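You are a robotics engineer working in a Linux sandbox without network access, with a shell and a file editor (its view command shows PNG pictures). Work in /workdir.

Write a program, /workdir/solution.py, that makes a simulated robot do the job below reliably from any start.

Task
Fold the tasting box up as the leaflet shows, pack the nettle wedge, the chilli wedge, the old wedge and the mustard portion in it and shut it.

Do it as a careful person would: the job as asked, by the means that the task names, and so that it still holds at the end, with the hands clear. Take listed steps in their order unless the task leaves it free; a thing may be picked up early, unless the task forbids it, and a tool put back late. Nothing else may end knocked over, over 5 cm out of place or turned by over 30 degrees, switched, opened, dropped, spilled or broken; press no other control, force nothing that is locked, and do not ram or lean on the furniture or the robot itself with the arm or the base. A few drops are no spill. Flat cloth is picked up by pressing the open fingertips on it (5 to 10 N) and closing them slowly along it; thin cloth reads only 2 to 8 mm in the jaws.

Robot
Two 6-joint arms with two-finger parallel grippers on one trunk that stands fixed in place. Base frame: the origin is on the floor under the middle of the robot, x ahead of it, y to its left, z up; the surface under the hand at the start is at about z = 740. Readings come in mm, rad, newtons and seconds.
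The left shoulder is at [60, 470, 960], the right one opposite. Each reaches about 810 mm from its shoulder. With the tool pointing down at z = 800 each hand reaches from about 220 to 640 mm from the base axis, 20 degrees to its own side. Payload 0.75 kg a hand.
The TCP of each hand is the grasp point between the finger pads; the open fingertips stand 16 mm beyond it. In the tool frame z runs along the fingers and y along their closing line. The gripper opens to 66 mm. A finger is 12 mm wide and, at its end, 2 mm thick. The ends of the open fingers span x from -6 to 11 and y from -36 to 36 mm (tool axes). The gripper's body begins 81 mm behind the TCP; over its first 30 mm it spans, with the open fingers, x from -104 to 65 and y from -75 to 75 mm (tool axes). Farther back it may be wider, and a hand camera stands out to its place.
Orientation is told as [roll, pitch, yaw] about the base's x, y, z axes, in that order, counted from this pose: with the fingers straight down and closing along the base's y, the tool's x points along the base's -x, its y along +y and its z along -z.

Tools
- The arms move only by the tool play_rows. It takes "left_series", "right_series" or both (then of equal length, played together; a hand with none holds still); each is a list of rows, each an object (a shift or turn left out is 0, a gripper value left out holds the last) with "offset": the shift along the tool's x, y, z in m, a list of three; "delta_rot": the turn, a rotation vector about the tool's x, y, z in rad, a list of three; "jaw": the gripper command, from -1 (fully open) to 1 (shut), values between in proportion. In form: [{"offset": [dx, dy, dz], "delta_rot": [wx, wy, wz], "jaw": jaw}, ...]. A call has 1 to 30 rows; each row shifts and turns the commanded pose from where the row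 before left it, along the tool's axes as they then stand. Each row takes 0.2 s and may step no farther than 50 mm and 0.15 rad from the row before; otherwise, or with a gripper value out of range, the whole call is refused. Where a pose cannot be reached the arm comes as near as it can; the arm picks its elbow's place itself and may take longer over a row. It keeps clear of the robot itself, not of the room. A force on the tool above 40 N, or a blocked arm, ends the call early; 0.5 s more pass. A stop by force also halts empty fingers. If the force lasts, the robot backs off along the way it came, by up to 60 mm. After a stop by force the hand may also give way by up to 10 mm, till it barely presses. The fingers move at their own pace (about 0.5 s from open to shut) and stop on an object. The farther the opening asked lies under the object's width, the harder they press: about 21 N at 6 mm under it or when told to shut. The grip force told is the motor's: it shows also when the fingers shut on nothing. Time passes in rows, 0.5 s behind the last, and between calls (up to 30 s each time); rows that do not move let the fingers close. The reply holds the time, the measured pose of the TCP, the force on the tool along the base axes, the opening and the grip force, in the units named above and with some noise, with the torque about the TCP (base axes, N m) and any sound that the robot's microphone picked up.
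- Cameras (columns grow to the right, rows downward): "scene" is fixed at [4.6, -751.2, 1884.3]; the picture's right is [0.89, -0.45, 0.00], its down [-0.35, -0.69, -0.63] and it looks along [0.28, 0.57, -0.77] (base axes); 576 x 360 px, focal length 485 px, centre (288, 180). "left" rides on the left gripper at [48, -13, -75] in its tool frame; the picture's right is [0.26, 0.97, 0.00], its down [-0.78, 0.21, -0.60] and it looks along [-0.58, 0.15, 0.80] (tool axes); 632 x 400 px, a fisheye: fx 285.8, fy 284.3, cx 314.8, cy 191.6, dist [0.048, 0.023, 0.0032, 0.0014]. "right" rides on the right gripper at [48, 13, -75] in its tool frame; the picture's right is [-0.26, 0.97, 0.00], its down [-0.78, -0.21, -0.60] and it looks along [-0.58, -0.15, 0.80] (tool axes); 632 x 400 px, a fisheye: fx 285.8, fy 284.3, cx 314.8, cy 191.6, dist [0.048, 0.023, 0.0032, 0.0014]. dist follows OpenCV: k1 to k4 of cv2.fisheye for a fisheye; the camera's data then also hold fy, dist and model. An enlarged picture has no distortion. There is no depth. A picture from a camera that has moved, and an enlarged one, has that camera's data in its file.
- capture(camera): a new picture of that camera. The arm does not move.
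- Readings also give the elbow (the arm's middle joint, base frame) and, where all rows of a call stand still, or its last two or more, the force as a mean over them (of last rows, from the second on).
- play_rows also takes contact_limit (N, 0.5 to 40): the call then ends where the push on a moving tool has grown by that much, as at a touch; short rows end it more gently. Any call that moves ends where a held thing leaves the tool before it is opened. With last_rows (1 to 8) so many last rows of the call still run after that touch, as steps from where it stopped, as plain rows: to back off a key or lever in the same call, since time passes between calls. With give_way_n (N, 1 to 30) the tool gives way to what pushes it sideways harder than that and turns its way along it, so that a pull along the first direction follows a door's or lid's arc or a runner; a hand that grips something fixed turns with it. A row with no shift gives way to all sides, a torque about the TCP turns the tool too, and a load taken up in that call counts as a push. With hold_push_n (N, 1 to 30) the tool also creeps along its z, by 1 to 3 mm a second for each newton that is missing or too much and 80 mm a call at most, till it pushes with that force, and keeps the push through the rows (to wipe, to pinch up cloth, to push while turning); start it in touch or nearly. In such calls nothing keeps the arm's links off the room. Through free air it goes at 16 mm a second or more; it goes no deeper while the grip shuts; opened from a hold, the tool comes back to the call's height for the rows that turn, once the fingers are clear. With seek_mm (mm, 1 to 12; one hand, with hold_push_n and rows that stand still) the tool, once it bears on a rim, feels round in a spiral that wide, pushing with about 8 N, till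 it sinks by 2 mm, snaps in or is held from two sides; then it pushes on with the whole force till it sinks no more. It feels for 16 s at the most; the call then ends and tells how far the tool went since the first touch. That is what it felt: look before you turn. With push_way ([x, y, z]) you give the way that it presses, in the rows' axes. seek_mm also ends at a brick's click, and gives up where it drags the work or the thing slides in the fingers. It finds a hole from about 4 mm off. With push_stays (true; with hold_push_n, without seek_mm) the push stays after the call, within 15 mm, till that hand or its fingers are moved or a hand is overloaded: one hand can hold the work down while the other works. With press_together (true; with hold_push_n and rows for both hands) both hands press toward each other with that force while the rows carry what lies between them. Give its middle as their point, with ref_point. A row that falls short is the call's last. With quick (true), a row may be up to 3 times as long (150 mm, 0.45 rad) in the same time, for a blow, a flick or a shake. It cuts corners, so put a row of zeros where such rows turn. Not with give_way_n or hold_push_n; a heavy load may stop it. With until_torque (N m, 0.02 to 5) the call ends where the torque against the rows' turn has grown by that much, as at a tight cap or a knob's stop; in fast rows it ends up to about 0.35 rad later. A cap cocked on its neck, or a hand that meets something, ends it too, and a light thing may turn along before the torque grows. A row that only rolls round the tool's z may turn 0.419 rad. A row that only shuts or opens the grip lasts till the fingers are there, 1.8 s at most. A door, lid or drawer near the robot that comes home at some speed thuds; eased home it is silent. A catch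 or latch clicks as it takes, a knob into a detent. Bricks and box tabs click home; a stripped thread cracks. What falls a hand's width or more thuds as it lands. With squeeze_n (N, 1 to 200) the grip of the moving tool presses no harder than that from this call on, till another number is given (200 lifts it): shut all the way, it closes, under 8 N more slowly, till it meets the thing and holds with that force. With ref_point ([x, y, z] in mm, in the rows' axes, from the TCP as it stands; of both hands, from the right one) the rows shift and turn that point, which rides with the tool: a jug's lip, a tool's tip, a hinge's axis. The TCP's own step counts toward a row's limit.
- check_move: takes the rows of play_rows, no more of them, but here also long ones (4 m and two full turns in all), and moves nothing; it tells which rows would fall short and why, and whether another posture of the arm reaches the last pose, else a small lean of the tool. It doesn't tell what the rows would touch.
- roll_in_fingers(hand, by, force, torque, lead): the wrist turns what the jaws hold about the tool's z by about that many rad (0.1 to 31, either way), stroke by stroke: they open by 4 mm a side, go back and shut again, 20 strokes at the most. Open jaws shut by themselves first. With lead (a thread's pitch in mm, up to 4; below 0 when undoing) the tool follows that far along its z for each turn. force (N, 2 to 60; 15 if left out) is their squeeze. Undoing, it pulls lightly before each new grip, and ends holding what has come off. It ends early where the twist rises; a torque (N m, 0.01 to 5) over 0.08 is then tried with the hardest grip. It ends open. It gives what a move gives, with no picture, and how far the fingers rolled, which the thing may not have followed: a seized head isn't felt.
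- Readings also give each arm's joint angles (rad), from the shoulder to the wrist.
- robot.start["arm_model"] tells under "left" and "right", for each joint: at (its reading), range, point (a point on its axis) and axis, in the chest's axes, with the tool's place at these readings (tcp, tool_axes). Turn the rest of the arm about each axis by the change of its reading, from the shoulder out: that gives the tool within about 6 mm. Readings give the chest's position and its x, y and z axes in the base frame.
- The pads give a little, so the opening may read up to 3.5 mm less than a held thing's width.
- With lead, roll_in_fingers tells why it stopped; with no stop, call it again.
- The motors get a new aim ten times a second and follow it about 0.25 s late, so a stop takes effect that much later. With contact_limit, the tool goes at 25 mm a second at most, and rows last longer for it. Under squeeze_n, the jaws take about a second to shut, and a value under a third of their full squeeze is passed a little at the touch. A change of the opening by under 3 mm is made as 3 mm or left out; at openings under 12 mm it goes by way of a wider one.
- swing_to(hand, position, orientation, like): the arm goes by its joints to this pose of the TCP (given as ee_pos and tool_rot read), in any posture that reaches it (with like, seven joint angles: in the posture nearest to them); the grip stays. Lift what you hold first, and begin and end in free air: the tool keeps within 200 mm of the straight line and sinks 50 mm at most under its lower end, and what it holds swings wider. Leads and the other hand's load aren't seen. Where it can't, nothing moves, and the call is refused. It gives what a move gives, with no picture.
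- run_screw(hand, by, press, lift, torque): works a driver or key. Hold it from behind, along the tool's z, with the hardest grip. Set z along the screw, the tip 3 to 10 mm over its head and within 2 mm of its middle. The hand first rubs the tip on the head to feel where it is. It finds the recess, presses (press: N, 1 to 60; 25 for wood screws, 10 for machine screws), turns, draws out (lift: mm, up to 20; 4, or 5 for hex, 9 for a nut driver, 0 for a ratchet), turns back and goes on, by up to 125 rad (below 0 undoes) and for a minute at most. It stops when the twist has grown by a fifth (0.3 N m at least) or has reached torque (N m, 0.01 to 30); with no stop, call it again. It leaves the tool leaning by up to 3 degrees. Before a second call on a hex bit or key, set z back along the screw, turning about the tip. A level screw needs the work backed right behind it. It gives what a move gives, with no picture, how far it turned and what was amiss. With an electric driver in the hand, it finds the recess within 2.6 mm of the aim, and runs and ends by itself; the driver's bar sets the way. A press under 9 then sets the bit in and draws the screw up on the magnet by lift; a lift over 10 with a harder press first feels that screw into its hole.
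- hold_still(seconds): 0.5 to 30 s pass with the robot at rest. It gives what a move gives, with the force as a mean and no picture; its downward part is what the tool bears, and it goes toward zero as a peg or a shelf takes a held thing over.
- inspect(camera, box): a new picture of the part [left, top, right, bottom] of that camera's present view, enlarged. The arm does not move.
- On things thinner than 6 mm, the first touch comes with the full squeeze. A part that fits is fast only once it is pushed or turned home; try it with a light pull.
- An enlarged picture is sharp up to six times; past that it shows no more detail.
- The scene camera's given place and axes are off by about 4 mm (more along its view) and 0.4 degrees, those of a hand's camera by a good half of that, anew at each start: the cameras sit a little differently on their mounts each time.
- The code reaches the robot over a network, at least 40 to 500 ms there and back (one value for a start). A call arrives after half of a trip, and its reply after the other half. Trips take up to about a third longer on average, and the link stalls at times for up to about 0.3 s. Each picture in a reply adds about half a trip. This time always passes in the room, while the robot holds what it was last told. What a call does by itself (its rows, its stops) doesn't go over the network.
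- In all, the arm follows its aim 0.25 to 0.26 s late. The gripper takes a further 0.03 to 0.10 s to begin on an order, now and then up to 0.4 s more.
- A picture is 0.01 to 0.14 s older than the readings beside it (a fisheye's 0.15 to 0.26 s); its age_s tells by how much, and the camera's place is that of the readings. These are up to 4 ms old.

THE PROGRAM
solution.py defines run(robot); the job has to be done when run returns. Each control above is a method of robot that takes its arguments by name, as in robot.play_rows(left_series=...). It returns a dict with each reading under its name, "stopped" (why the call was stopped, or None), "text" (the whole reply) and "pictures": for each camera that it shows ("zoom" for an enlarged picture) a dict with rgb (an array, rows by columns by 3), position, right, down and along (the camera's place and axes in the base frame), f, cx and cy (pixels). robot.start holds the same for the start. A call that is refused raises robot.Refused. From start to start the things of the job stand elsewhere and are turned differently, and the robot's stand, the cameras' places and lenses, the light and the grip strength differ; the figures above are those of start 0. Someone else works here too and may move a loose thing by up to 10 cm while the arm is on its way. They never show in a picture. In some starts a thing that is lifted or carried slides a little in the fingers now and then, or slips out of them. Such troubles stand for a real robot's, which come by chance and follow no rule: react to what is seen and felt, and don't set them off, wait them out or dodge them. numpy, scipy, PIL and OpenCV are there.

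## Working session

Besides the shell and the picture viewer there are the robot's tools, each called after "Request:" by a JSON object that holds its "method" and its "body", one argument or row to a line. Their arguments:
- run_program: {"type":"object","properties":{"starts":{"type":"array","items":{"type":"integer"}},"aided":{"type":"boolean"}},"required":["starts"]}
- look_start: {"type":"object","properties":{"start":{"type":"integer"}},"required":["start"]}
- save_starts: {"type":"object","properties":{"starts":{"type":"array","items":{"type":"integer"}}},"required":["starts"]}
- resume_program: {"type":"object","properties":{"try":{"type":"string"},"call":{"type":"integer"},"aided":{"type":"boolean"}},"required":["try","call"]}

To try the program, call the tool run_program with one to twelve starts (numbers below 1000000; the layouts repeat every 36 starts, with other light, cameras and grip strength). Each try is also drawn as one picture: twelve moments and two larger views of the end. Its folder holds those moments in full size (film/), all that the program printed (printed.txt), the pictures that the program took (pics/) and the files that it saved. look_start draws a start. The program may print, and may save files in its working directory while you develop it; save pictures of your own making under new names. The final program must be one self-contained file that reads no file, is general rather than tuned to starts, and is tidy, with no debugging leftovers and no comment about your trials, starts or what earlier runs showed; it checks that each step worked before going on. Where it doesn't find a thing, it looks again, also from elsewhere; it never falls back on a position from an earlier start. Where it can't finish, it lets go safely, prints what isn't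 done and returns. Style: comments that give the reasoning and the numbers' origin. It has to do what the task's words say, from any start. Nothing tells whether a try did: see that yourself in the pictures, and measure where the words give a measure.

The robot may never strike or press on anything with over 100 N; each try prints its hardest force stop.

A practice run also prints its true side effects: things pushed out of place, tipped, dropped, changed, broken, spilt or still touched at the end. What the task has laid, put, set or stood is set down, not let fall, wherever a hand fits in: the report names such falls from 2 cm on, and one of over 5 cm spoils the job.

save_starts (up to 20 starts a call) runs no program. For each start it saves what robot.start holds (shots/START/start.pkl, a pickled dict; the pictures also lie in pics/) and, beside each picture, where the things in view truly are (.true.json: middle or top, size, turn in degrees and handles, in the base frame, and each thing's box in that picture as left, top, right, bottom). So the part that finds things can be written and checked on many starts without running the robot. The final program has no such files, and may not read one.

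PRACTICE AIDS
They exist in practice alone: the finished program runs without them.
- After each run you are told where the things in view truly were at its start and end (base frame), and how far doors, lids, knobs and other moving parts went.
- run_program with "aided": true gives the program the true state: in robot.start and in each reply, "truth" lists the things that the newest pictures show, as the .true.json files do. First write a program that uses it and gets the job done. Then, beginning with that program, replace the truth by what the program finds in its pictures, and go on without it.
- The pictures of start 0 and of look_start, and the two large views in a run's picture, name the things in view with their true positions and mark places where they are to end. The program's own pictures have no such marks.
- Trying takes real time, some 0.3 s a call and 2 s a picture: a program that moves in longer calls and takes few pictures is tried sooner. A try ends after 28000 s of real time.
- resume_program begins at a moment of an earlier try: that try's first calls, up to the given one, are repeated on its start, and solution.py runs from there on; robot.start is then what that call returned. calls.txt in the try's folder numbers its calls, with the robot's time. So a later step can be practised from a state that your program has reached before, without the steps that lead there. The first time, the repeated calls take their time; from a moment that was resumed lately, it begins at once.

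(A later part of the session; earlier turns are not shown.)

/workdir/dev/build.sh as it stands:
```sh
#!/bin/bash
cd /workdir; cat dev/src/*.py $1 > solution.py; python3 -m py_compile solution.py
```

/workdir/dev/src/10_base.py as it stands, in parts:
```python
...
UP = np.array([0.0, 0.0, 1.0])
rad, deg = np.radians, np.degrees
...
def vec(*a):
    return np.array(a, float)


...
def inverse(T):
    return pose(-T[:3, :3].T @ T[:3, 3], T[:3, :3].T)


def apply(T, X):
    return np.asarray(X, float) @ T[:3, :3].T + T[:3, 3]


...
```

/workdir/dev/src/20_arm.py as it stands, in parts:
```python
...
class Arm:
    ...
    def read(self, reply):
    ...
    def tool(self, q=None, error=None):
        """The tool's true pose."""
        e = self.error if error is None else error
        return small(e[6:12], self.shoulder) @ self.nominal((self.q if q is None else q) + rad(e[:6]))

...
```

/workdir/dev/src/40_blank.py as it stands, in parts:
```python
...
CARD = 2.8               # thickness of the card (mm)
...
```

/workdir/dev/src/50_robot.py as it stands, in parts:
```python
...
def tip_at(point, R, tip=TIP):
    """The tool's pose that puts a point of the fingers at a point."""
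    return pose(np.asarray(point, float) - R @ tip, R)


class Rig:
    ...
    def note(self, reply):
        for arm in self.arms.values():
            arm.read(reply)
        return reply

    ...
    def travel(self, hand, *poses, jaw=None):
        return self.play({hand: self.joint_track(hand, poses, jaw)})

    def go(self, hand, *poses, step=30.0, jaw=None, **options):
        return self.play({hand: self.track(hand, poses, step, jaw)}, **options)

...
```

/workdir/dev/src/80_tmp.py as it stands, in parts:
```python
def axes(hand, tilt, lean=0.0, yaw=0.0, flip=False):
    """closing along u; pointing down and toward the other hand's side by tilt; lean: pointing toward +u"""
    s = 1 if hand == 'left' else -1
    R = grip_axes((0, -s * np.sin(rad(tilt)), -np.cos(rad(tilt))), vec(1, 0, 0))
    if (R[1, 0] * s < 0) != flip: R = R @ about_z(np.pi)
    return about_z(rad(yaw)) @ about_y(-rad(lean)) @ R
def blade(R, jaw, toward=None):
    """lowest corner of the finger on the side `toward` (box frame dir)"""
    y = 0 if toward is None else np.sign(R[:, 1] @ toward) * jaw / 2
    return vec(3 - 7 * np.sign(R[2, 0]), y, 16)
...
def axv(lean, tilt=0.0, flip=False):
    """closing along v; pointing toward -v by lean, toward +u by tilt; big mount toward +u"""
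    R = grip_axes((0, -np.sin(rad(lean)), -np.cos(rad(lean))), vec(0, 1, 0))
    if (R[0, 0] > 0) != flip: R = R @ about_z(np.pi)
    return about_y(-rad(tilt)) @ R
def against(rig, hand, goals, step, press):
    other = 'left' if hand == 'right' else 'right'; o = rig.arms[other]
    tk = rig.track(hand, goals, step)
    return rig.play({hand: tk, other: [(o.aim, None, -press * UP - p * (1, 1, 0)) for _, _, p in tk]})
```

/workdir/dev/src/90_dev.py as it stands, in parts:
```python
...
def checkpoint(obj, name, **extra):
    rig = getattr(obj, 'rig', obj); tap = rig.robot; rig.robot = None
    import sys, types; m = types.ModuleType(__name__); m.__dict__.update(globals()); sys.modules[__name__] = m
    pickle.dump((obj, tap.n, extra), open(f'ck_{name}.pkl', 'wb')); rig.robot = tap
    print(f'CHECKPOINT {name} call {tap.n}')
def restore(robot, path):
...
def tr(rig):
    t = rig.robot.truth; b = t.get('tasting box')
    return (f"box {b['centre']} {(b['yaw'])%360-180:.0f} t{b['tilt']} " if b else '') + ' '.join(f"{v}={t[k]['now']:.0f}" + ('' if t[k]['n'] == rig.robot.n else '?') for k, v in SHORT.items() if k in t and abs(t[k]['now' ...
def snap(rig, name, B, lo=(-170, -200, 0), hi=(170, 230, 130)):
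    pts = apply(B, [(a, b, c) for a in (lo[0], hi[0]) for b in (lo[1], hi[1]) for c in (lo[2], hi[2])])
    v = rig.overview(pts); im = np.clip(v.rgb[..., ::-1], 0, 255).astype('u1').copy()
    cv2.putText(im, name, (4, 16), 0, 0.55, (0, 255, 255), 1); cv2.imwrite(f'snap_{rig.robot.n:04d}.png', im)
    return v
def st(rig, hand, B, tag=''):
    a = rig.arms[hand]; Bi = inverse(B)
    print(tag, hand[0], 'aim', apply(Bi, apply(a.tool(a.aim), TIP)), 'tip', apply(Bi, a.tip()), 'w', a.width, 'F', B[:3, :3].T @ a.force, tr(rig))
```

```bash
cd /workdir
cat > dev/exp/e6.py <<'EOF'
def run(robot):
    rig, ex = restore(robot, '/workdir/runs/008_start33/ck_cal.pkl'); B = ex['B']; RB = B[:3, :3]
    L = rig.arms['left']; H = rig.arms['right']
    snap(rig, 'start', B)
    Rr = axes('right', 30, 22); tr_ = blade(Rr, 0)
    hold = lambda z: B @ tip_at((112, -10, z), Rr, tr_)
    rig.travel('right', hold(60), jaw=0); rig.go('right', hold(10), hold(CARD), step=10)
    rig.go('right', (hold(CARD), 0, -18 * UP), (hold(CARD), 0, -18 * UP)); st(rig, 'right', B, 'hold')
    R = axv(6, 0); tp = vec(3, 33 * np.sign(R[1, 1]), 16)
    at = lambda v, z: B @ tip_at((114, v, z), R, tp)
    def show(tag): print(tag, apply(inverse(B) @ L.tool(), tp), L.force, 'H', apply(inverse(B) @ H.tool(), tr_), tr(rig))
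    def arc(a, f=4, r=60.3):
        d = vec(0, np.cos(rad(a)), np.sin(rad(a)))
        p = vec(0, 93.2, 1.4) + r * d
        return (at(p[1], p[2] - 0.8), 66, RB @ (-f * d))
    f = 8
    rig.travel('left', at(161, 40), jaw=66); rig.go('left', at(161, 10), at(161, 0.3), (at(161, 0.3), 66, -2 * UP), step=10); show(f'== {f} touch')
    against(rig, 'left', [(at(153.5, 0.3), 66, -2 * UP), (at(153.5, 0.3), 66, RB @ (0, -f, -2))], 3, 18); show('edge')
    for a in (5, 10, 15, 20, 25, 30, 35, 40, 45, 50):
        against(rig, 'left', [arc(a - 2.5, f), arc(a, f)], 3, 18); show(f'arc{a}')
        if rig.robot.truth['left front ear']['now'] < a - 8: break
    snap(rig, f'f{f}', B)
    against(rig, 'left', [arc(a, 0), (at(165, 45), 66, 0 * UP)], 5, 10); show('free')
    if rig.robot.truth['left front ear']['now'] < 5: return
    rig.go('left', at(165, 5), at(150, 5), step=10); show('under')
    for a in (60, 75, 90, 105, 120):
        rig.go('left', arc(a, 0, 45), step=5); show(f'fold{a}')
        rig.go('left', arc(a - 20, 0, 45), arc(max(a - 70, 6), 0, 55), step=10); show(f'  free')
        rig.note(rig.robot.hold_still(seconds=5)); show(f'  +5s')
        rig.go('left', arc(a - 20, 0, 45), step=10)
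    snap(rig, 'end', B)
EOF
dev/build.sh dev/exp/e6.py
```

```text
(no output)
```

Request:
{"method": "resume_program", "body": {
  "try": "008_start33",
  "call": 66,
  "aided": true
}}

```text
start 33: the program ran to its end; ended at 166 s after 37 calls; force stops 0; side effects: wj box left side is still touched; wj box left front ear is still touched; picture: runs/027_start33/film.png
truly, at the start (base frame, mm): tasting box middle [382.0, 36.0, 741.0], turned 179.0 degrees; nettle wedge middle [610.0, 443.0, 752.0], turned -72.0 degrees; tasting box inside top [381.0, 34.0, 743.0], turned 179.0 degrees; chilli wedge middle [277.0, 322.0, 752.0], turned -84.0 degrees; old wedge middle [648.0, -295.0, 752.0], turned 108.0 degrees; mustard portion middle [619.0, -426.0, 752.0], turned 146.0 degrees; tasting box wall top middle [385.0, 189.0, 741.0], turned to -0.0 degrees (shut 90.0, open 0.0); tasting box inner wall middle [386.0, 218.0, 741.0], turned to -0.0 degrees (shut 90.0, open 0.0); tasting box front wall middle [385.0, 159.0, 741.0], turned to -0.0 degrees (shut 90.0, open 0.0); tasting box right front ear middle [267.0, 161.0, 741.0], turned to -0.0 degrees (shut 90.0, open 0.0); tasting box left front ear middle [503.0, 156.0, 741.0], turned to -0.0 degrees (shut 90.0, open 0.0); tasting box right side middle [263.0, 39.0, 741.0], turned to 0.0 degrees (shut 90.0, open 0.0); tasting box left side middle [500.0, 33.0, 741.0], turned to 0.0 degrees (shut 90.0, open 0.0); tasting box right back ear middle [261.0, -84.0, 741.0], turned to 0.0 degrees (shut 90.0, open 0.0); tasting box back wall middle [378.0, -87.0, 741.0], turned to -0.0 degrees (shut 90.0, open 0.0); tasting box right lid wing middle [268.0, -206.0, 741.0], turned to 0.0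 degrees (shut 90.0, open 0.0)
truly, at the end (base frame, mm): tasting box middle [383.0, 32.0, 741.0], turned 177.0 degrees; nettle wedge middle [610.0, 443.0, 752.0], turned -72.0 degrees; tasting box inside top [383.0, 31.0, 743.0], turned 177.0 degrees; chilli wedge middle [277.0, 322.0, 752.0], turned -84.0 degrees; old wedge middle [648.0, -295.0, 752.0], turned 108.0 degrees; mustard portion middle [619.0, -426.0, 752.0], turned 146.0 degrees; tasting box left side middle [501.0, 25.0, 741.0], turned to -0.0 degrees (shut 90.0, open 0.0); tasting box left front ear middle [506.0, 118.0, 771.0], turned to 91.5 degrees (shut 90.0, open 0.0); tasting box left back ear middle [494.0, -97.0, 742.0], turned to 0.0 degrees (shut 90.0, open 0.0); tasting box front wall middle [390.0, 155.0, 742.0], turned to 0.0 degrees (shut 90.0, open 0.0); tasting box back wall middle [376.0, -91.0, 741.0], turned to 0.0 degrees (shut 90.0, open 0.0); tasting box wall top middle [392.0, 185.0, 742.0], turned to -0.0 degrees (shut 90.0, open 0.0); tasting box inner wall middle [393.0, 214.0, 742.0], turned to -0.0 degrees (shut 90.0, open 0.0); tasting box right side middle [265.0, 39.0, 742.0], turned to -0.0 degrees (shut 90.0, open 0.0); leaflet middle [740.0, 30.0, 873.0], turned -82.0 degrees; tasting box left lid wing middle [477.0, -218.0, 742.0], turned to 0.0 degrees (shut 90.0, open 0.0)
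truly, parts that move: tasting box wall top turns from 90 (shut) to 0 (open) degrees: -0 at the start, -0 to -0 on the way, -0 at the end; tasting box inner wall turns from 90 (shut) to 0 (open) degrees: -0 at the start, -0 to -0 on the way, -0 at the end; tasting box front wall turns from 90 (shut) to 0 (open) degrees: -0 at the start, -0 to -0 on the way, 0 at the end; tasting box right front ear turns from 90 (shut) to 0 (open) degrees: -0 at the start, -0 to -0 on the way, 0 at the end; tasting box left front ear turns from 90 (shut) to 0 (open) degrees: -0 at the start, -0 to 104.3 on the way, 91.5 at the end; tasting box right side turns from 90 (shut) to 0 (open) degrees: 0 at the start, 0 to 0 on the way, -0 at the end; tasting box left side turns from 90 (shut) to 0 (open) degrees: 0 at the start, 0 to 0 on the way, -0 at the end; tasting box right back ear turns from 90 (shut) to 0 (open) degrees: 0 at the start, 0 to 0 on the way, 0 at the end
 [381.0, 35.0, 741.0] -1 t0 
edge [113.5 152.4   1.9] [-1.6 11.7 -1.7] H [111.5 -10.2   2.9] box [381.0, 35.0, 742.0] -1 t0 
arc5 [113.3 152.    4.7] [ 1.3  8.7 -4.2] H [110.2  -8.6   3.1] box [381.0, 35.0, 742.0] -1 t0 fFE=3
arc10 [113.1 151.    9.7] [ 1.9  9.2 -3. ] H [109.4  -7.9   3.2] box [380.0, 34.0, 741.0] -2 t0 fFE=8
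arc15 [113.9 149.1  16.2] [ 4.2  6.1 -1.9] H [109.5  -8.2   3. ] box [380.0, 34.0, 741.0] -2 t0 fFE=14
arc20 [114.  147.7  20.6] [ 2.5  6.4 -2.6] H [109.3  -8.3   3.2] box [380.0, 34.0, 741.0] -2 t0 fFE=19
arc25 [114.  145.7  25.5] [ 1.9  7.7 -1. ] H [109.3  -8.3   3.2] box [380.0, 34.0, 742.0] -2 t0 fFE=24
arc30 [ 96.5 119.   28.1] [-1.2 -0.8 -2. ] H [109.3  -8.2   3.2] box [380.0, 34.0, 741.0] -2 t0 fFE=6
free [113.9 164.8  44.7] [ 7.7 -6.1 -2.5] H [109.1  -8.3   3.3] box [380.0, 34.0, 741.0] -2 t0 fFE=6
under [114.6 150.5   5. ] [-7.1  6.4  1.4] H [109.   -8.4   3.3] box [380.0, 34.0, 741.0] -2 t0 fFE=6
fold60 [119.5 122.4  40.8] [-6.7  6.6  2.7] H [111.1 -11.6   3.1] box [382.0, 33.0, 741.0] -3 t0 fFE=56
  free [114.8 147.8   8.2] [ 4.5 -3.2 -1.1] H [111.1 -11.6   3.2] box [382.0, 33.0, 741.0] -3 t0 fFE=26
  +5s [114.5 148.3   7.6] [ 1.3 -1.7 -0.7] H [111.1 -11.6   3.2] box [382.0, 33.0, 741.0] -3 t0 fFE=26
fold75 [116.4 107.8  44.2] [-8.1  7.   1.1] H [111.1 -11.7   3.2] box [382.0, 33.0, 741.0] -3 t0 fFE=70
  free [114.9 147.4   8.1] [ 7.2 -5.4 -2.8] H [111.1 -11.7   3.2] box [382.0, 33.0, 741.0] -3 t0 fFE=33
  +5s [114.7 147.9   8.3] [ 4.9 -4.4 -2.6] H [111.1 -11.7   3.2] box [382.0, 33.0, 741.0] -3 t0 fFE=33
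fold90 [115.9  95.2  46.1] [-7.4  7.3  1.1] H [111.1 -11.7   3.2] box [382.0, 33.0, 741.0] -3 t0 fFE=83
  free [114.1 145.1  20.1] [ 7.9 -5.9 -3.2] H [111.1 -11.7   3.2] box [382.0, 33.0, 741.0] -3 t0 fFE=40
  +5s [114.3 145.6  20.5] [ 5.8 -4.5 -2.3] H [110.8 -11.4   3.2] box [382.0, 33.0, 741.0] -3 t0 fFE=40
fold105 [115.9  84.4  44.3] [-9.4  7.9  1.6] H [111.1 -11.8   3.2] box [382.0, 33.0, 741.0] -3 t0 fFE=97
  free [114.1 138.8  32.1] [ 8.6 -5.8 -2.3] H [111.1 -11.8   3.2] box [382.0, 33.0, 741.0] -3 t0 fFE=47
  +5s [114.2 139.   32.8] [ 6.1 -4.7 -2.7] H [111.1 -11.8   3.2] box [382.0, 33.0, 741.0] -3 t0 fFE=47
fold120 [118.5  78.   42.5] [-9.7 12.6  4. ] H [111.9 -12.6   3.2] box [383.0, 32.0, 741.0] -3 t0 fFE=104
  free [114.  129.1  42.1] [ 8.7 -7.2 -2.6] H [111.8 -12.6   3.3] box [383.0, 32.0, 741.0] -3 t0 fFE=53
  +5s [113.9 129.7  42.9] [ 6.8 -5.3 -2.6] H [112.  -13.    3.7] box [383.0, 32.0, 741.0] -3 t0 fFE=53
```

```bash
cd /workdir
python3 - <<'EOF'
p='/workdir/dev/exp/e6.py'; s=open(p).read()
s=s[:s.index("    for a in (60, 75, 90")]
s+='''    rig.go('left', arc(60, 0, 45), step=5); rig.go('left', at(165, 30), step=10); show('60')
    R = axv(20, 0); tp = vec(3, 0, 16)
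    def arc(a, r=45):
        d = vec(0, np.cos(rad(a)), np.sin(rad(a))); n = vec(0, np.sin(rad(a)), -np.cos(rad(a)))
        p = vec(114, 91, 1.4) + r * d + 3 * n
        return B @ tip_at(p, axv(30 if a < 100 else 15), tp)
    rig.go('left', B @ tip_at((114, 170, 30), R, tp), jaw=0); rig.go('left', arc(15, 60), jaw=0)
    for a, dwell in ((90, 0), (90, 10), (90, 30), (120, 0), (135, 0), (150, 0), (165, 0), (175, 0), (175, 20)):
        rig.go('left', *[arc(b) for b in np.arange(30, a + 1, 15)], arc(a), step=10); show(f'fold{a} {dwell}')
        if dwell: rig.note(rig.robot.hold_still(seconds=dwell))
        rig.go('left', *[arc(b) for b in np.arange(a, 29, -15)], step=10); show(f'  free')
    rig.note(rig.robot.hold_still(seconds=30)); show('+30')
    snap(rig, 'end', B)
'''
open(p,'w').write(s)
EOF
sed -i 's/def show(tag): print(tag, apply(inverse(B) @ L.tool(), tp), L.force, .H., apply(inverse(B) @ H.tool(), tr_), tr(rig))/def show(tag): print(tag, apply(inverse(B) @ L.tool(), tp), tr(rig))/' dev/exp/e6.py; dev/build.sh dev/exp/e6.py
```

```text
(no output)
```

Request:
{"method": "resume_program", "body": {
  "try": "008_start33",
  "call": 66,
  "aided": true
}}

```text
start 33: the program ran to its end; ended at 105 s after 13 calls; force stops 0; side effects: wj box left side is still touched; picture: runs/028_start33/film.png
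truly, at the start (base frame, mm): tasting box middle [382.0, 36.0, 741.0], turned 179.0 degrees; nettle wedge middle [610.0, 443.0, 752.0], turned -72.0 degrees; tasting box inside top [381.0, 34.0, 743.0], turned 179.0 degrees; chilli wedge middle [277.0, 322.0, 752.0], turned -84.0 degrees; old wedge middle [648.0, -295.0, 752.0], turned 108.0 degrees; mustard portion middle [619.0, -426.0, 752.0], turned 146.0 degrees; tasting box wall top middle [385.0, 189.0, 741.0], turned to -0.0 degrees (shut 90.0, open 0.0); tasting box inner wall middle [386.0, 218.0, 741.0], turned to -0.0 degrees (shut 90.0, open 0.0); tasting box front wall middle [385.0, 159.0, 741.0], turned to -0.0 degrees (shut 90.0, open 0.0); tasting box right front ear middle [267.0, 161.0, 741.0], turned to -0.0 degrees (shut 90.0, open 0.0); tasting box left front ear middle [503.0, 156.0, 741.0], turned to -0.0 degrees (shut 90.0, open 0.0); tasting box right side middle [263.0, 39.0, 741.0], turned to 0.0 degrees (shut 90.0, open 0.0); tasting box left side middle [500.0, 33.0, 741.0], turned to 0.0 degrees (shut 90.0, open 0.0); tasting box right back ear middle [261.0, -84.0, 741.0], turned to 0.0 degrees (shut 90.0, open 0.0); tasting box back wall middle [378.0, -87.0, 741.0], turned to -0.0 degrees (shut 90.0, open 0.0); tasting box right lid wing middle [268.0, -206.0, 741.0], turned to 0.0 degrees (shut 90.0, open 0.0)
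truly, at the end (base frame, mm): tasting box middle [380.0, 34.0, 741.0], turned 178.0 degrees; nettle wedge middle [610.0, 443.0, 752.0], turned -72.0 degrees; tasting box inside top [380.0, 33.0, 743.0], turned 178.0 degrees; chilli wedge middle [277.0, 322.0, 752.0], turned -84.0 degrees; old wedge middle [648.0, -295.0, 752.0], turned 108.0 degrees; mustard portion middle [619.0, -426.0, 752.0], turned 146.0 degrees; tasting box left side middle [498.0, 31.0, 741.0], turned to -0.0 degrees (shut 90.0, open 0.0); tasting box left back ear middle [494.0, -92.0, 742.0], turned to 0.0 degrees (shut 90.0, open 0.0); tasting box front wall middle [383.0, 158.0, 742.0], turned to 0.0 degrees (shut 90.0, open 0.0); tasting box wall top middle [384.0, 187.0, 742.0], turned to -0.0 degrees (shut 90.0, open 0.0); tasting box inner wall middle [385.0, 217.0, 742.0], turned to -0.0 degrees (shut 90.0, open 0.0); tasting box back wall middle [376.0, -89.0, 741.0], turned to 0.0 degrees (shut 90.0, open 0.0); tasting box right side middle [262.0, 38.0, 742.0], turned to -0.0 degrees (shut 90.0, open 0.0); tasting box left lid wing middle [481.0, -213.0, 742.0], turned to 0.0 degrees (shut 90.0, open 0.0); tasting box right front ear middle [265.0, 160.0, 742.0], turned to 0.0 degrees (shut 90.0, open 0.0); tasting box right back ear middle [258.0, -85.0, 742.0], turned to 0.0 degrees (shut 90.0, open 0.0)
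truly, parts that move: tasting box wall top turns from 90 (shut) to 0 (open) degrees: -0 at the start, -0 to -0 on the way, -0 at the end; tasting box inner wall turns from 90 (shut) to 0 (open) degrees: -0 at the start, -0 to -0 on the way, -0 at the end; tasting box front wall turns from 90 (shut) to 0 (open) degrees: -0 at the start, -0 to -0 on the way, 0 at the end; tasting box right front ear turns from 90 (shut) to 0 (open) degrees: -0 at the start, -0 to -0 on the way, 0 at the end; tasting box left front ear turns from 90 (shut) to 0 (open) degrees: -0 at the start, -0 to 13.9 on the way, 0.1 at the end; tasting box right side turns from 90 (shut) to 0 (open) degrees: 0 at the start, 0 to 0 on the way, -0 at the end; tasting box left side turns from 90 (shut) to 0 (open) degrees: 0 at the start, 0 to 0 on the way, -0 at the end; tasting box right back ear turns from 90 (shut) to 0 (open) degrees: 0 at the start, 0 to 0 on the way, 0 at the end
hold r aim [110.6  -3.5   6.3] tip [110.3  -4.4   6.8] w 0.0 F [ 3.3  4.  18.7] box [381.0, 36.0, 741.0] -1 t0 
== 8 touch [112.5 160.6   0.2] box [381.0, 36.0, 741.0] -1 t0 
edge [114.  152.7   2. ] box [381.0, 35.0, 741.0] -1 t0 fFE=1
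arc5 [113.7 150.8   6.1] box [380.0, 34.0, 741.0] -2 t0 fFE=4
arc10 [113.5 150.1  10.5] box [379.0, 34.0, 741.0] -2 t0 fFE=9
arc15 [113.6 149.2  15.8] box [379.0, 34.0, 742.0] -2 t0 fFE=14
arc20 [ 96.3 120.1  20.4] box [380.0, 34.0, 741.0] -2 t0 
free [114.5 164.9  44.3] box [380.0, 34.0, 741.0] -2 t0
```

```bash
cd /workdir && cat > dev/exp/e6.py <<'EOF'
def run(robot):
    rig, ex = restore(robot, '/workdir/runs/008_start33/ck_cal.pkl'); B = ex['B']; RB = B[:3, :3]
    L = rig.arms['left']; H = rig.arms['right']
    snap(rig, 'start', B)
    Rr = axes('right', 30, 22); tr_ = blade(Rr, 0)
    hold = lambda z: B @ tip_at((112, -60, z), Rr, tr_)
    rig.travel('right', hold(60), jaw=0); rig.go('right', hold(10), hold(CARD), step=10)
    rig.go('right', (hold(CARD), 0, -18 * UP), (hold(CARD), 0, -18 * UP)); st(rig, 'right', B, 'hold')
    tp = vec(3, 33 * np.sign(axv(0)[1, 1]), 16)
    at = lambda v, z, lean=3: B @ tip_at((114, v, z), axv(lean, 8), tp)
    def show(tag): print(tag, apply(inverse(B) @ L.tool(), tp), L.force, tr(rig))
    def arc(a, f=4, r=60.3):
        d = vec(0, np.cos(rad(a)), np.sin(rad(a)))
        p = vec(0, 93.2, 1.4) + r * d
        return (at(p[1], p[2] - 0.6, 3 - a), 66, RB @ (-f * d))
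    f = 8
    for k in range(3):
        rig.travel('left', at(161, 40), jaw=66); rig.go('left', at(161, 10), at(161, 1), (at(161, 1), 66, -2 * UP), step=10); show(f'== {f} touch')
        against(rig, 'left', [(at(153.5, 1), 66, -3 * UP), (at(153.5, 1), 66, RB @ (0, -f, -5))], 3, 18); show('edge')
        try:
          for a in (5, 10, 15, 20, 25, 30):
            against(rig, 'left', [arc(a - 2.5, f), arc(a, f)], 3, 18); show(f'arc{a}')
            if rig.robot.truth['left front ear']['now'] < a - 8: break
        except Trouble as e: print(e)
        against(rig, 'left', [arc(a, 0), (at(165, 45), 66, 0 * UP)], 5, 10); show('free')
        if rig.robot.truth['left front ear']['now'] > 4: break
    else: return
    rig.go('left', at(165, 3, 20), at(150, 3, 20), at(135, 30, 20), at(120, 42, 20), at(165, 30, 20), step=8); show('under')
    checkpoint(rig, 'ear', B=B)
    R = axv(20, 0); tp = vec(3, 0, 16)
    def arc(a, r=45):
        d = vec(0, np.cos(rad(a)), np.sin(rad(a))); n = vec(0, np.sin(rad(a)), -np.cos(rad(a)))
        p = vec(114, 91, 1.4) + r * d + 3 * n
        return B @ tip_at(p, axv(30 if a < 100 else 15), tp)
    rig.go('left', B @ tip_at((114, 170, 30), R, tp), jaw=0); rig.go('left', arc(15, 60), jaw=0)
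    for a, dwell in ((90, 0), (90, 10), (90, 30), (120, 0), (135, 0), (150, 0), (165, 0), (175, 0), (175, 20)):
        rig.go('left', *[arc(b) for b in np.arange(30, a + 1, 15)], arc(a), step=10); show(f'fold{a} {dwell}')
        if dwell: rig.note(rig.robot.hold_still(seconds=dwell))
        rig.go('left', *[arc(b) for b in np.arange(a, 29, -15)], step=10); print('     free', tr(rig))
    rig.note(rig.robot.hold_still(seconds=30)); show('+30')
    snap(rig, 'end', B)
EOF
dev/build.sh dev/exp/e6.py
```

```text
(no output)
```

Request:
{"method": "resume_program", "body": {
  "try": "008_start33",
  "call": 66,
  "aided": true
}}

```text
start 33: the program ran to its end; ended at 276 s after 40 calls; force stops 0; side effects: wj box left side is still touched; picture: runs/029_start33/film.png
truly, at the start (base frame, mm): tasting box middle [382.0, 36.0, 741.0], turned 179.0 degrees; nettle wedge middle [610.0, 443.0, 752.0], turned -72.0 degrees; tasting box inside top [381.0, 34.0, 743.0], turned 179.0 degrees; chilli wedge middle [277.0, 322.0, 752.0], turned -84.0 degrees; old wedge middle [648.0, -295.0, 752.0], turned 108.0 degrees; mustard portion middle [619.0, -426.0, 752.0], turned 146.0 degrees; tasting box wall top middle [385.0, 189.0, 741.0], turned to -0.0 degrees (shut 90.0, open 0.0); tasting box inner wall middle [386.0, 218.0, 741.0], turned to -0.0 degrees (shut 90.0, open 0.0); tasting box front wall middle [385.0, 159.0, 741.0], turned to -0.0 degrees (shut 90.0, open 0.0); tasting box right front ear middle [267.0, 161.0, 741.0], turned to -0.0 degrees (shut 90.0, open 0.0); tasting box left front ear middle [503.0, 156.0, 741.0], turned to -0.0 degrees (shut 90.0, open 0.0); tasting box right side middle [263.0, 39.0, 741.0],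 turned to 0.0 degrees (shut 90.0, open 0.0); tasting box left side middle [500.0, 33.0, 741.0], turned to 0.0 degrees (shut 90.0, open 0.0); tasting box right back ear middle [261.0, -84.0, 741.0], turned to 0.0 degrees (shut 90.0, open 0.0); tasting box back wall middle [378.0, -87.0, 741.0], turned to -0.0 degrees (shut 90.0, open 0.0); tasting box right lid wing middle [268.0, -206.0, 741.0], turned to 0.0 degrees (shut 90.0, open 0.0)
truly, at the end (base frame, mm): tasting box middle [383.0, 33.0, 741.0], turned 177.0 degrees; nettle wedge middle [610.0, 443.0, 752.0], turned -72.0 degrees; tasting box inside top [382.0, 31.0, 743.0], turned 177.0 degrees; chilli wedge middle [277.0, 322.0, 752.0], turned -84.0 degrees; old wedge middle [648.0, -295.0, 752.0], turned 108.0 degrees; mustard portion middle [619.0, -426.0, 752.0], turned 146.0 degrees; tasting box left front ear middle [505.0, 113.0, 770.0], turned to 103.8 degrees (shut 90.0, open 0.0); tasting box left side middle [501.0, 27.0, 741.0], turned to -0.0 degrees (shut 90.0, open 0.0); tasting box left back ear middle [494.0, -96.0, 742.0], turned to 0.0 degrees (shut 90.0, open 0.0); tasting box wall top middle [391.0, 186.0, 742.0], turned to -0.0 degrees (shut 90.0, open 0.0); tasting box front wall middle [389.0, 156.0, 742.0], turned to -0.0 degrees (shut 90.0, open 0.0); tasting box inner wall middle [393.0, 215.0, 742.0], turned to -0.0 degrees (shut 90.0, open 0.0); tasting box back wall middle [376.0, -90.0, 741.0], turned to 0.0 degrees (shut 90.0, open 0.0); tasting box left lid wing middle [477.0, -217.0, 742.0], turned to 0.0 degrees (shut 90.0, open 0.0); tasting box lid middle [369.0, -208.0, 742.0], turned to -0.0 degrees (shut 90.0, open 0.0); tasting box right side middle [265.0, 40.0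, 742.0], turned to -0.0 degrees (shut 90.0, open 0.0)
truly, parts that move: tasting box wall top turns from 90 (shut) to 0 (open) degrees: -0 at the start, -0 to -0 on the way, -0 at the end; tasting box inner wall turns from 90 (shut) to 0 (open) degrees: -0 at the start, -0 to -0 on the way, -0 at the end; tasting box front wall turns from 90 (shut) to 0 (open) degrees: -0 at the start, -0 to -0 on the way, -0 at the end; tasting box right front ear turns from 90 (shut) to 0 (open) degrees: -0 at the start, -0 to -0 on the way, -0 at the end; tasting box left front ear turns from 90 (shut) to 0 (open) degrees: -0 at the start, -0 to 172 on the way, 103.8 at the end; tasting box right side turns from 90 (shut) to 0 (open) degrees: 0 at the start, 0 to 0 on the way, -0 at the end; tasting box left side turns from 90 (shut) to 0 (open) degrees: 0 at the start, 0 to 0 on the way, -0 at the end; tasting box right back ear turns from 90 (shut) to 0 (open) degrees: 0 at the start, 0 to 0 on the way, 0 at the end
hold r aim [110.6 -53.5   6.3] tip [110.  -53.5   6.9] w 0.0 F [ 2.5  3.3 18. ] box [381.0, 36.0, 742.0] -1 t0 
== 8 touch [112.6 160.3   1. ] [-0.3 -1.1  4.8] box [381.0, 35.0, 741.0] -1 t0 
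edge [113.  153.8   0.8] [-2.1 12.4  9.3] box [380.0, 36.0, 741.0] -1 t0 
arc5 [113.2 152.6   6.8] [-5.5 14.3  1.8] box [380.0, 36.0, 741.0] -2 t0 fFE=5
arc10 [113.1 151.4  12.6] [-5.4 15.5  2.9] box [380.0, 36.0, 741.0] -2 t0 fFE=11
arc15 [113.1 149.8  17.9] [-6.5 14.5  4.4] box [380.0, 35.0, 741.0] -2 t0 fFE=16
arc20 [113.2 147.8  23.6] [-6.9 15.2  4.1] box [380.0, 35.0, 741.0] -2 t0 fFE=22
arc25 [113.3 145.2  29.1] [-5.9 15.4  6. ] box [380.0, 35.0, 741.0] -2 t0 fFE=28
arc30 [113.1 142.1  34.3] [-7.1 14.6  6.3] box [380.0, 35.0, 741.0] -2 t0 fFE=34
free [114.7 166.4  44.8] [ 7.1 -5.1 -2.8] box [380.0, 34.0, 741.0] -2 t0 fFE=12
under [115.1 165.1  29.3] [ 6.4 -4.3 -2.5] box [380.0, 34.0, 741.0] -2 t0 fFE=22
CHECKPOINT ear call 81
fold90 0 [116.6  96.9  46.6] [-6.1  4.3  1.2] box [382.0, 34.0, 741.0] -3 t0 fFE=84
     free box [382.0, 34.0, 741.0] -3 t0 fFE=44
fold90 10 [115.5  95.9  45.7] [-7.4  3.8  1.7] box [382.0, 34.0, 741.0] -3 t0 fFE=85
     free box [382.0, 34.0, 741.0] -3 t0 fFE=50
fold90 30 [114.9  95.5  45.9] [-5.7  3.8  1.2] box [382.0, 34.0, 741.0] -3 t0 fFE=85
     free box [382.0, 34.0, 741.0] -3 t0 fFE=50
fold120 0 [115.4  72.   42.4] [-6.1  5.9  1.2] box [382.0, 34.0, 741.0] -3 t0 fFE=115
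     free box [382.0, 34.0, 741.0] -3 t0 fFE=59
fold135 0 [116.3  61.4  35.5] [-7.7  7.   2.2] box [382.0, 34.0, 741.0] -3 t0 fFE=132
     free box [382.0, 34.0, 741.0] -3 t0 fFE=68
fold150 0 [116.5  52.9  26.2] [-8.1  7.2  2.3] box [382.0, 34.0, 741.0] -3 t0 fFE=148
     free box [382.0, 34.0, 741.0] -3 t0 fFE=77
fold165 0 [116.1  47.5  16.2] [-6.7  7.1  2.7] box [382.0, 33.0, 741.0] -3 t0 fFE=162
     free box [382.0, 33.0, 741.0] -3 t0 fFE=86
fold175 0 [116.4  45.2   9.3] [-8.   8.2  3.9] box [382.0, 33.0, 741.0] -3 t0 fFE=172
     free box [382.0, 33.0, 741.0] -3 t0 fFE=93
fold175 20 [116.1  45.1   9.2] [-7.5  6.7  3.2] box [382.0, 33.0, 741.0] -3 t0 fFE=172
     free box [383.0, 33.0, 741.0] -3 t0 fFE=104
+30 [113.5 127.4  23. ] [ 0.4 -0.1  1. ] box [383.0, 33.0, 741.0] -3 t0 fFE=104
```

```bash
cd /workdir && head -20 $(ls -d runs/* | tail -1)/printed.txt
```

```text
hold r aim [110.6 -53.5   6.3] tip [110.  -53.5   6.9] w 0.0 F [ 2.5  3.3 18. ] box [381.0, 36.0, 742.0] -1 t0 
== 8 touch [112.6 160.3   1. ] [-0.3 -1.1  4.8] box [381.0, 35.0, 741.0] -1 t0 
edge [113.  153.8   0.8] [-2.1 12.4  9.3] box [380.0, 36.0, 741.0] -1 t0 
arc5 [113.2 152.6   6.8] [-5.5 14.3  1.8] box [380.0, 36.0, 741.0] -2 t0 fFE=5
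arc10 [113.1 151.4  12.6] [-5.4 15.5  2.9] box [380.0, 36.0, 741.0] -2 t0 fFE=11
arc15 [113.1 149.8  17.9] [-6.5 14.5  4.4] box [380.0, 35.0, 741.0] -2 t0 fFE=16
arc20 [113.2 147.8  23.6] [-6.9 15.2  4.1] box [380.0, 35.0, 741.0] -2 t0 fFE=22
arc25 [113.3 145.2  29.1] [-5.9 15.4  6. ] box [380.0, 35.0, 741.0] -2 t0 fFE=28
arc30 [113.1 142.1  34.3] [-7.1 14.6  6.3] box [380.0, 35.0, 741.0] -2 t0 fFE=34
free [114.7 166.4  44.8] [ 7.1 -5.1 -2.8] box [380.0, 34.0, 741.0] -2 t0 fFE=12
under [115.1 165.1  29.3] [ 6.4 -4.3 -2.5] box [380.0, 34.0, 741.0] -2 t0 fFE=22
CHECKPOINT ear call 81
fold90 0 [116.6  96.9  46.6] [-6.1  4.3  1.2] box [382.0, 34.0, 741.0] -3 t0 fFE=84
     free box [382.0, 34.0, 741.0] -3 t0 fFE=44
fold90 10 [115.5  95.9  45.7] [-7.4  3.8  1.7] box [382.0, 34.0, 741.0] -3 t0 fFE=85
     free box [382.0, 34.0, 741.0] -3 t0 fFE=50
fold90 30 [114.9  95.5  45.9] [-5.7  3.8  1.2] box [382.0, 34.0, 741.0] -3 t0 fFE=85
     free box [382.0, 34.0, 741.0] -3 t0 fFE=50
fold120 0 [115.4  72.   42.4] [-6.1  5.9  1.2] box [382.0, 34.0, 741.0] -3 t0 fFE=115
     free box [382.0, 34.0, 741.0] -3 t0 fFE=59
```

```bash
cd /workdir; ls; ls dev dev/src dev/exp; wc -l dev/src/*.py
```

```text
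__pycache__
dev
pics
runs
shots
solution.py
start0
dev:
build.sh
cal1.pkl
cal1.py
cal2.py
cal3.py
cal4.pkl
cal4.py
exp
geom.py
gripviews.pkl
k1.py
kin0.py
lag1.py
lag2.py
lag3.py
lib0.py
list_starts.py
load.py
m0.png
m1.png
m2.png
plot.py
rect0.py
servo1.py
servo2.py
snaps.py
src
top.py
v.png
v2.png
vis0.py

dev/exp:
e1.py
e2.py
e3.py
e4.py
e5.py
e6.py
e7.py
e8.py
e9.py

dev/src:
10_base.py
20_arm.py
30_vision.py
40_blank.py
50_robot.py
80_tmp.py
90_dev.py
   78 dev/src/10_base.py
  146 dev/src/20_arm.py
   38 dev/src/30_vision.py
  174 dev/src/40_blank.py
  200 dev/src/50_robot.py
   28 dev/src/80_tmp.py
   44 dev/src/90_dev.py
  708 total
```

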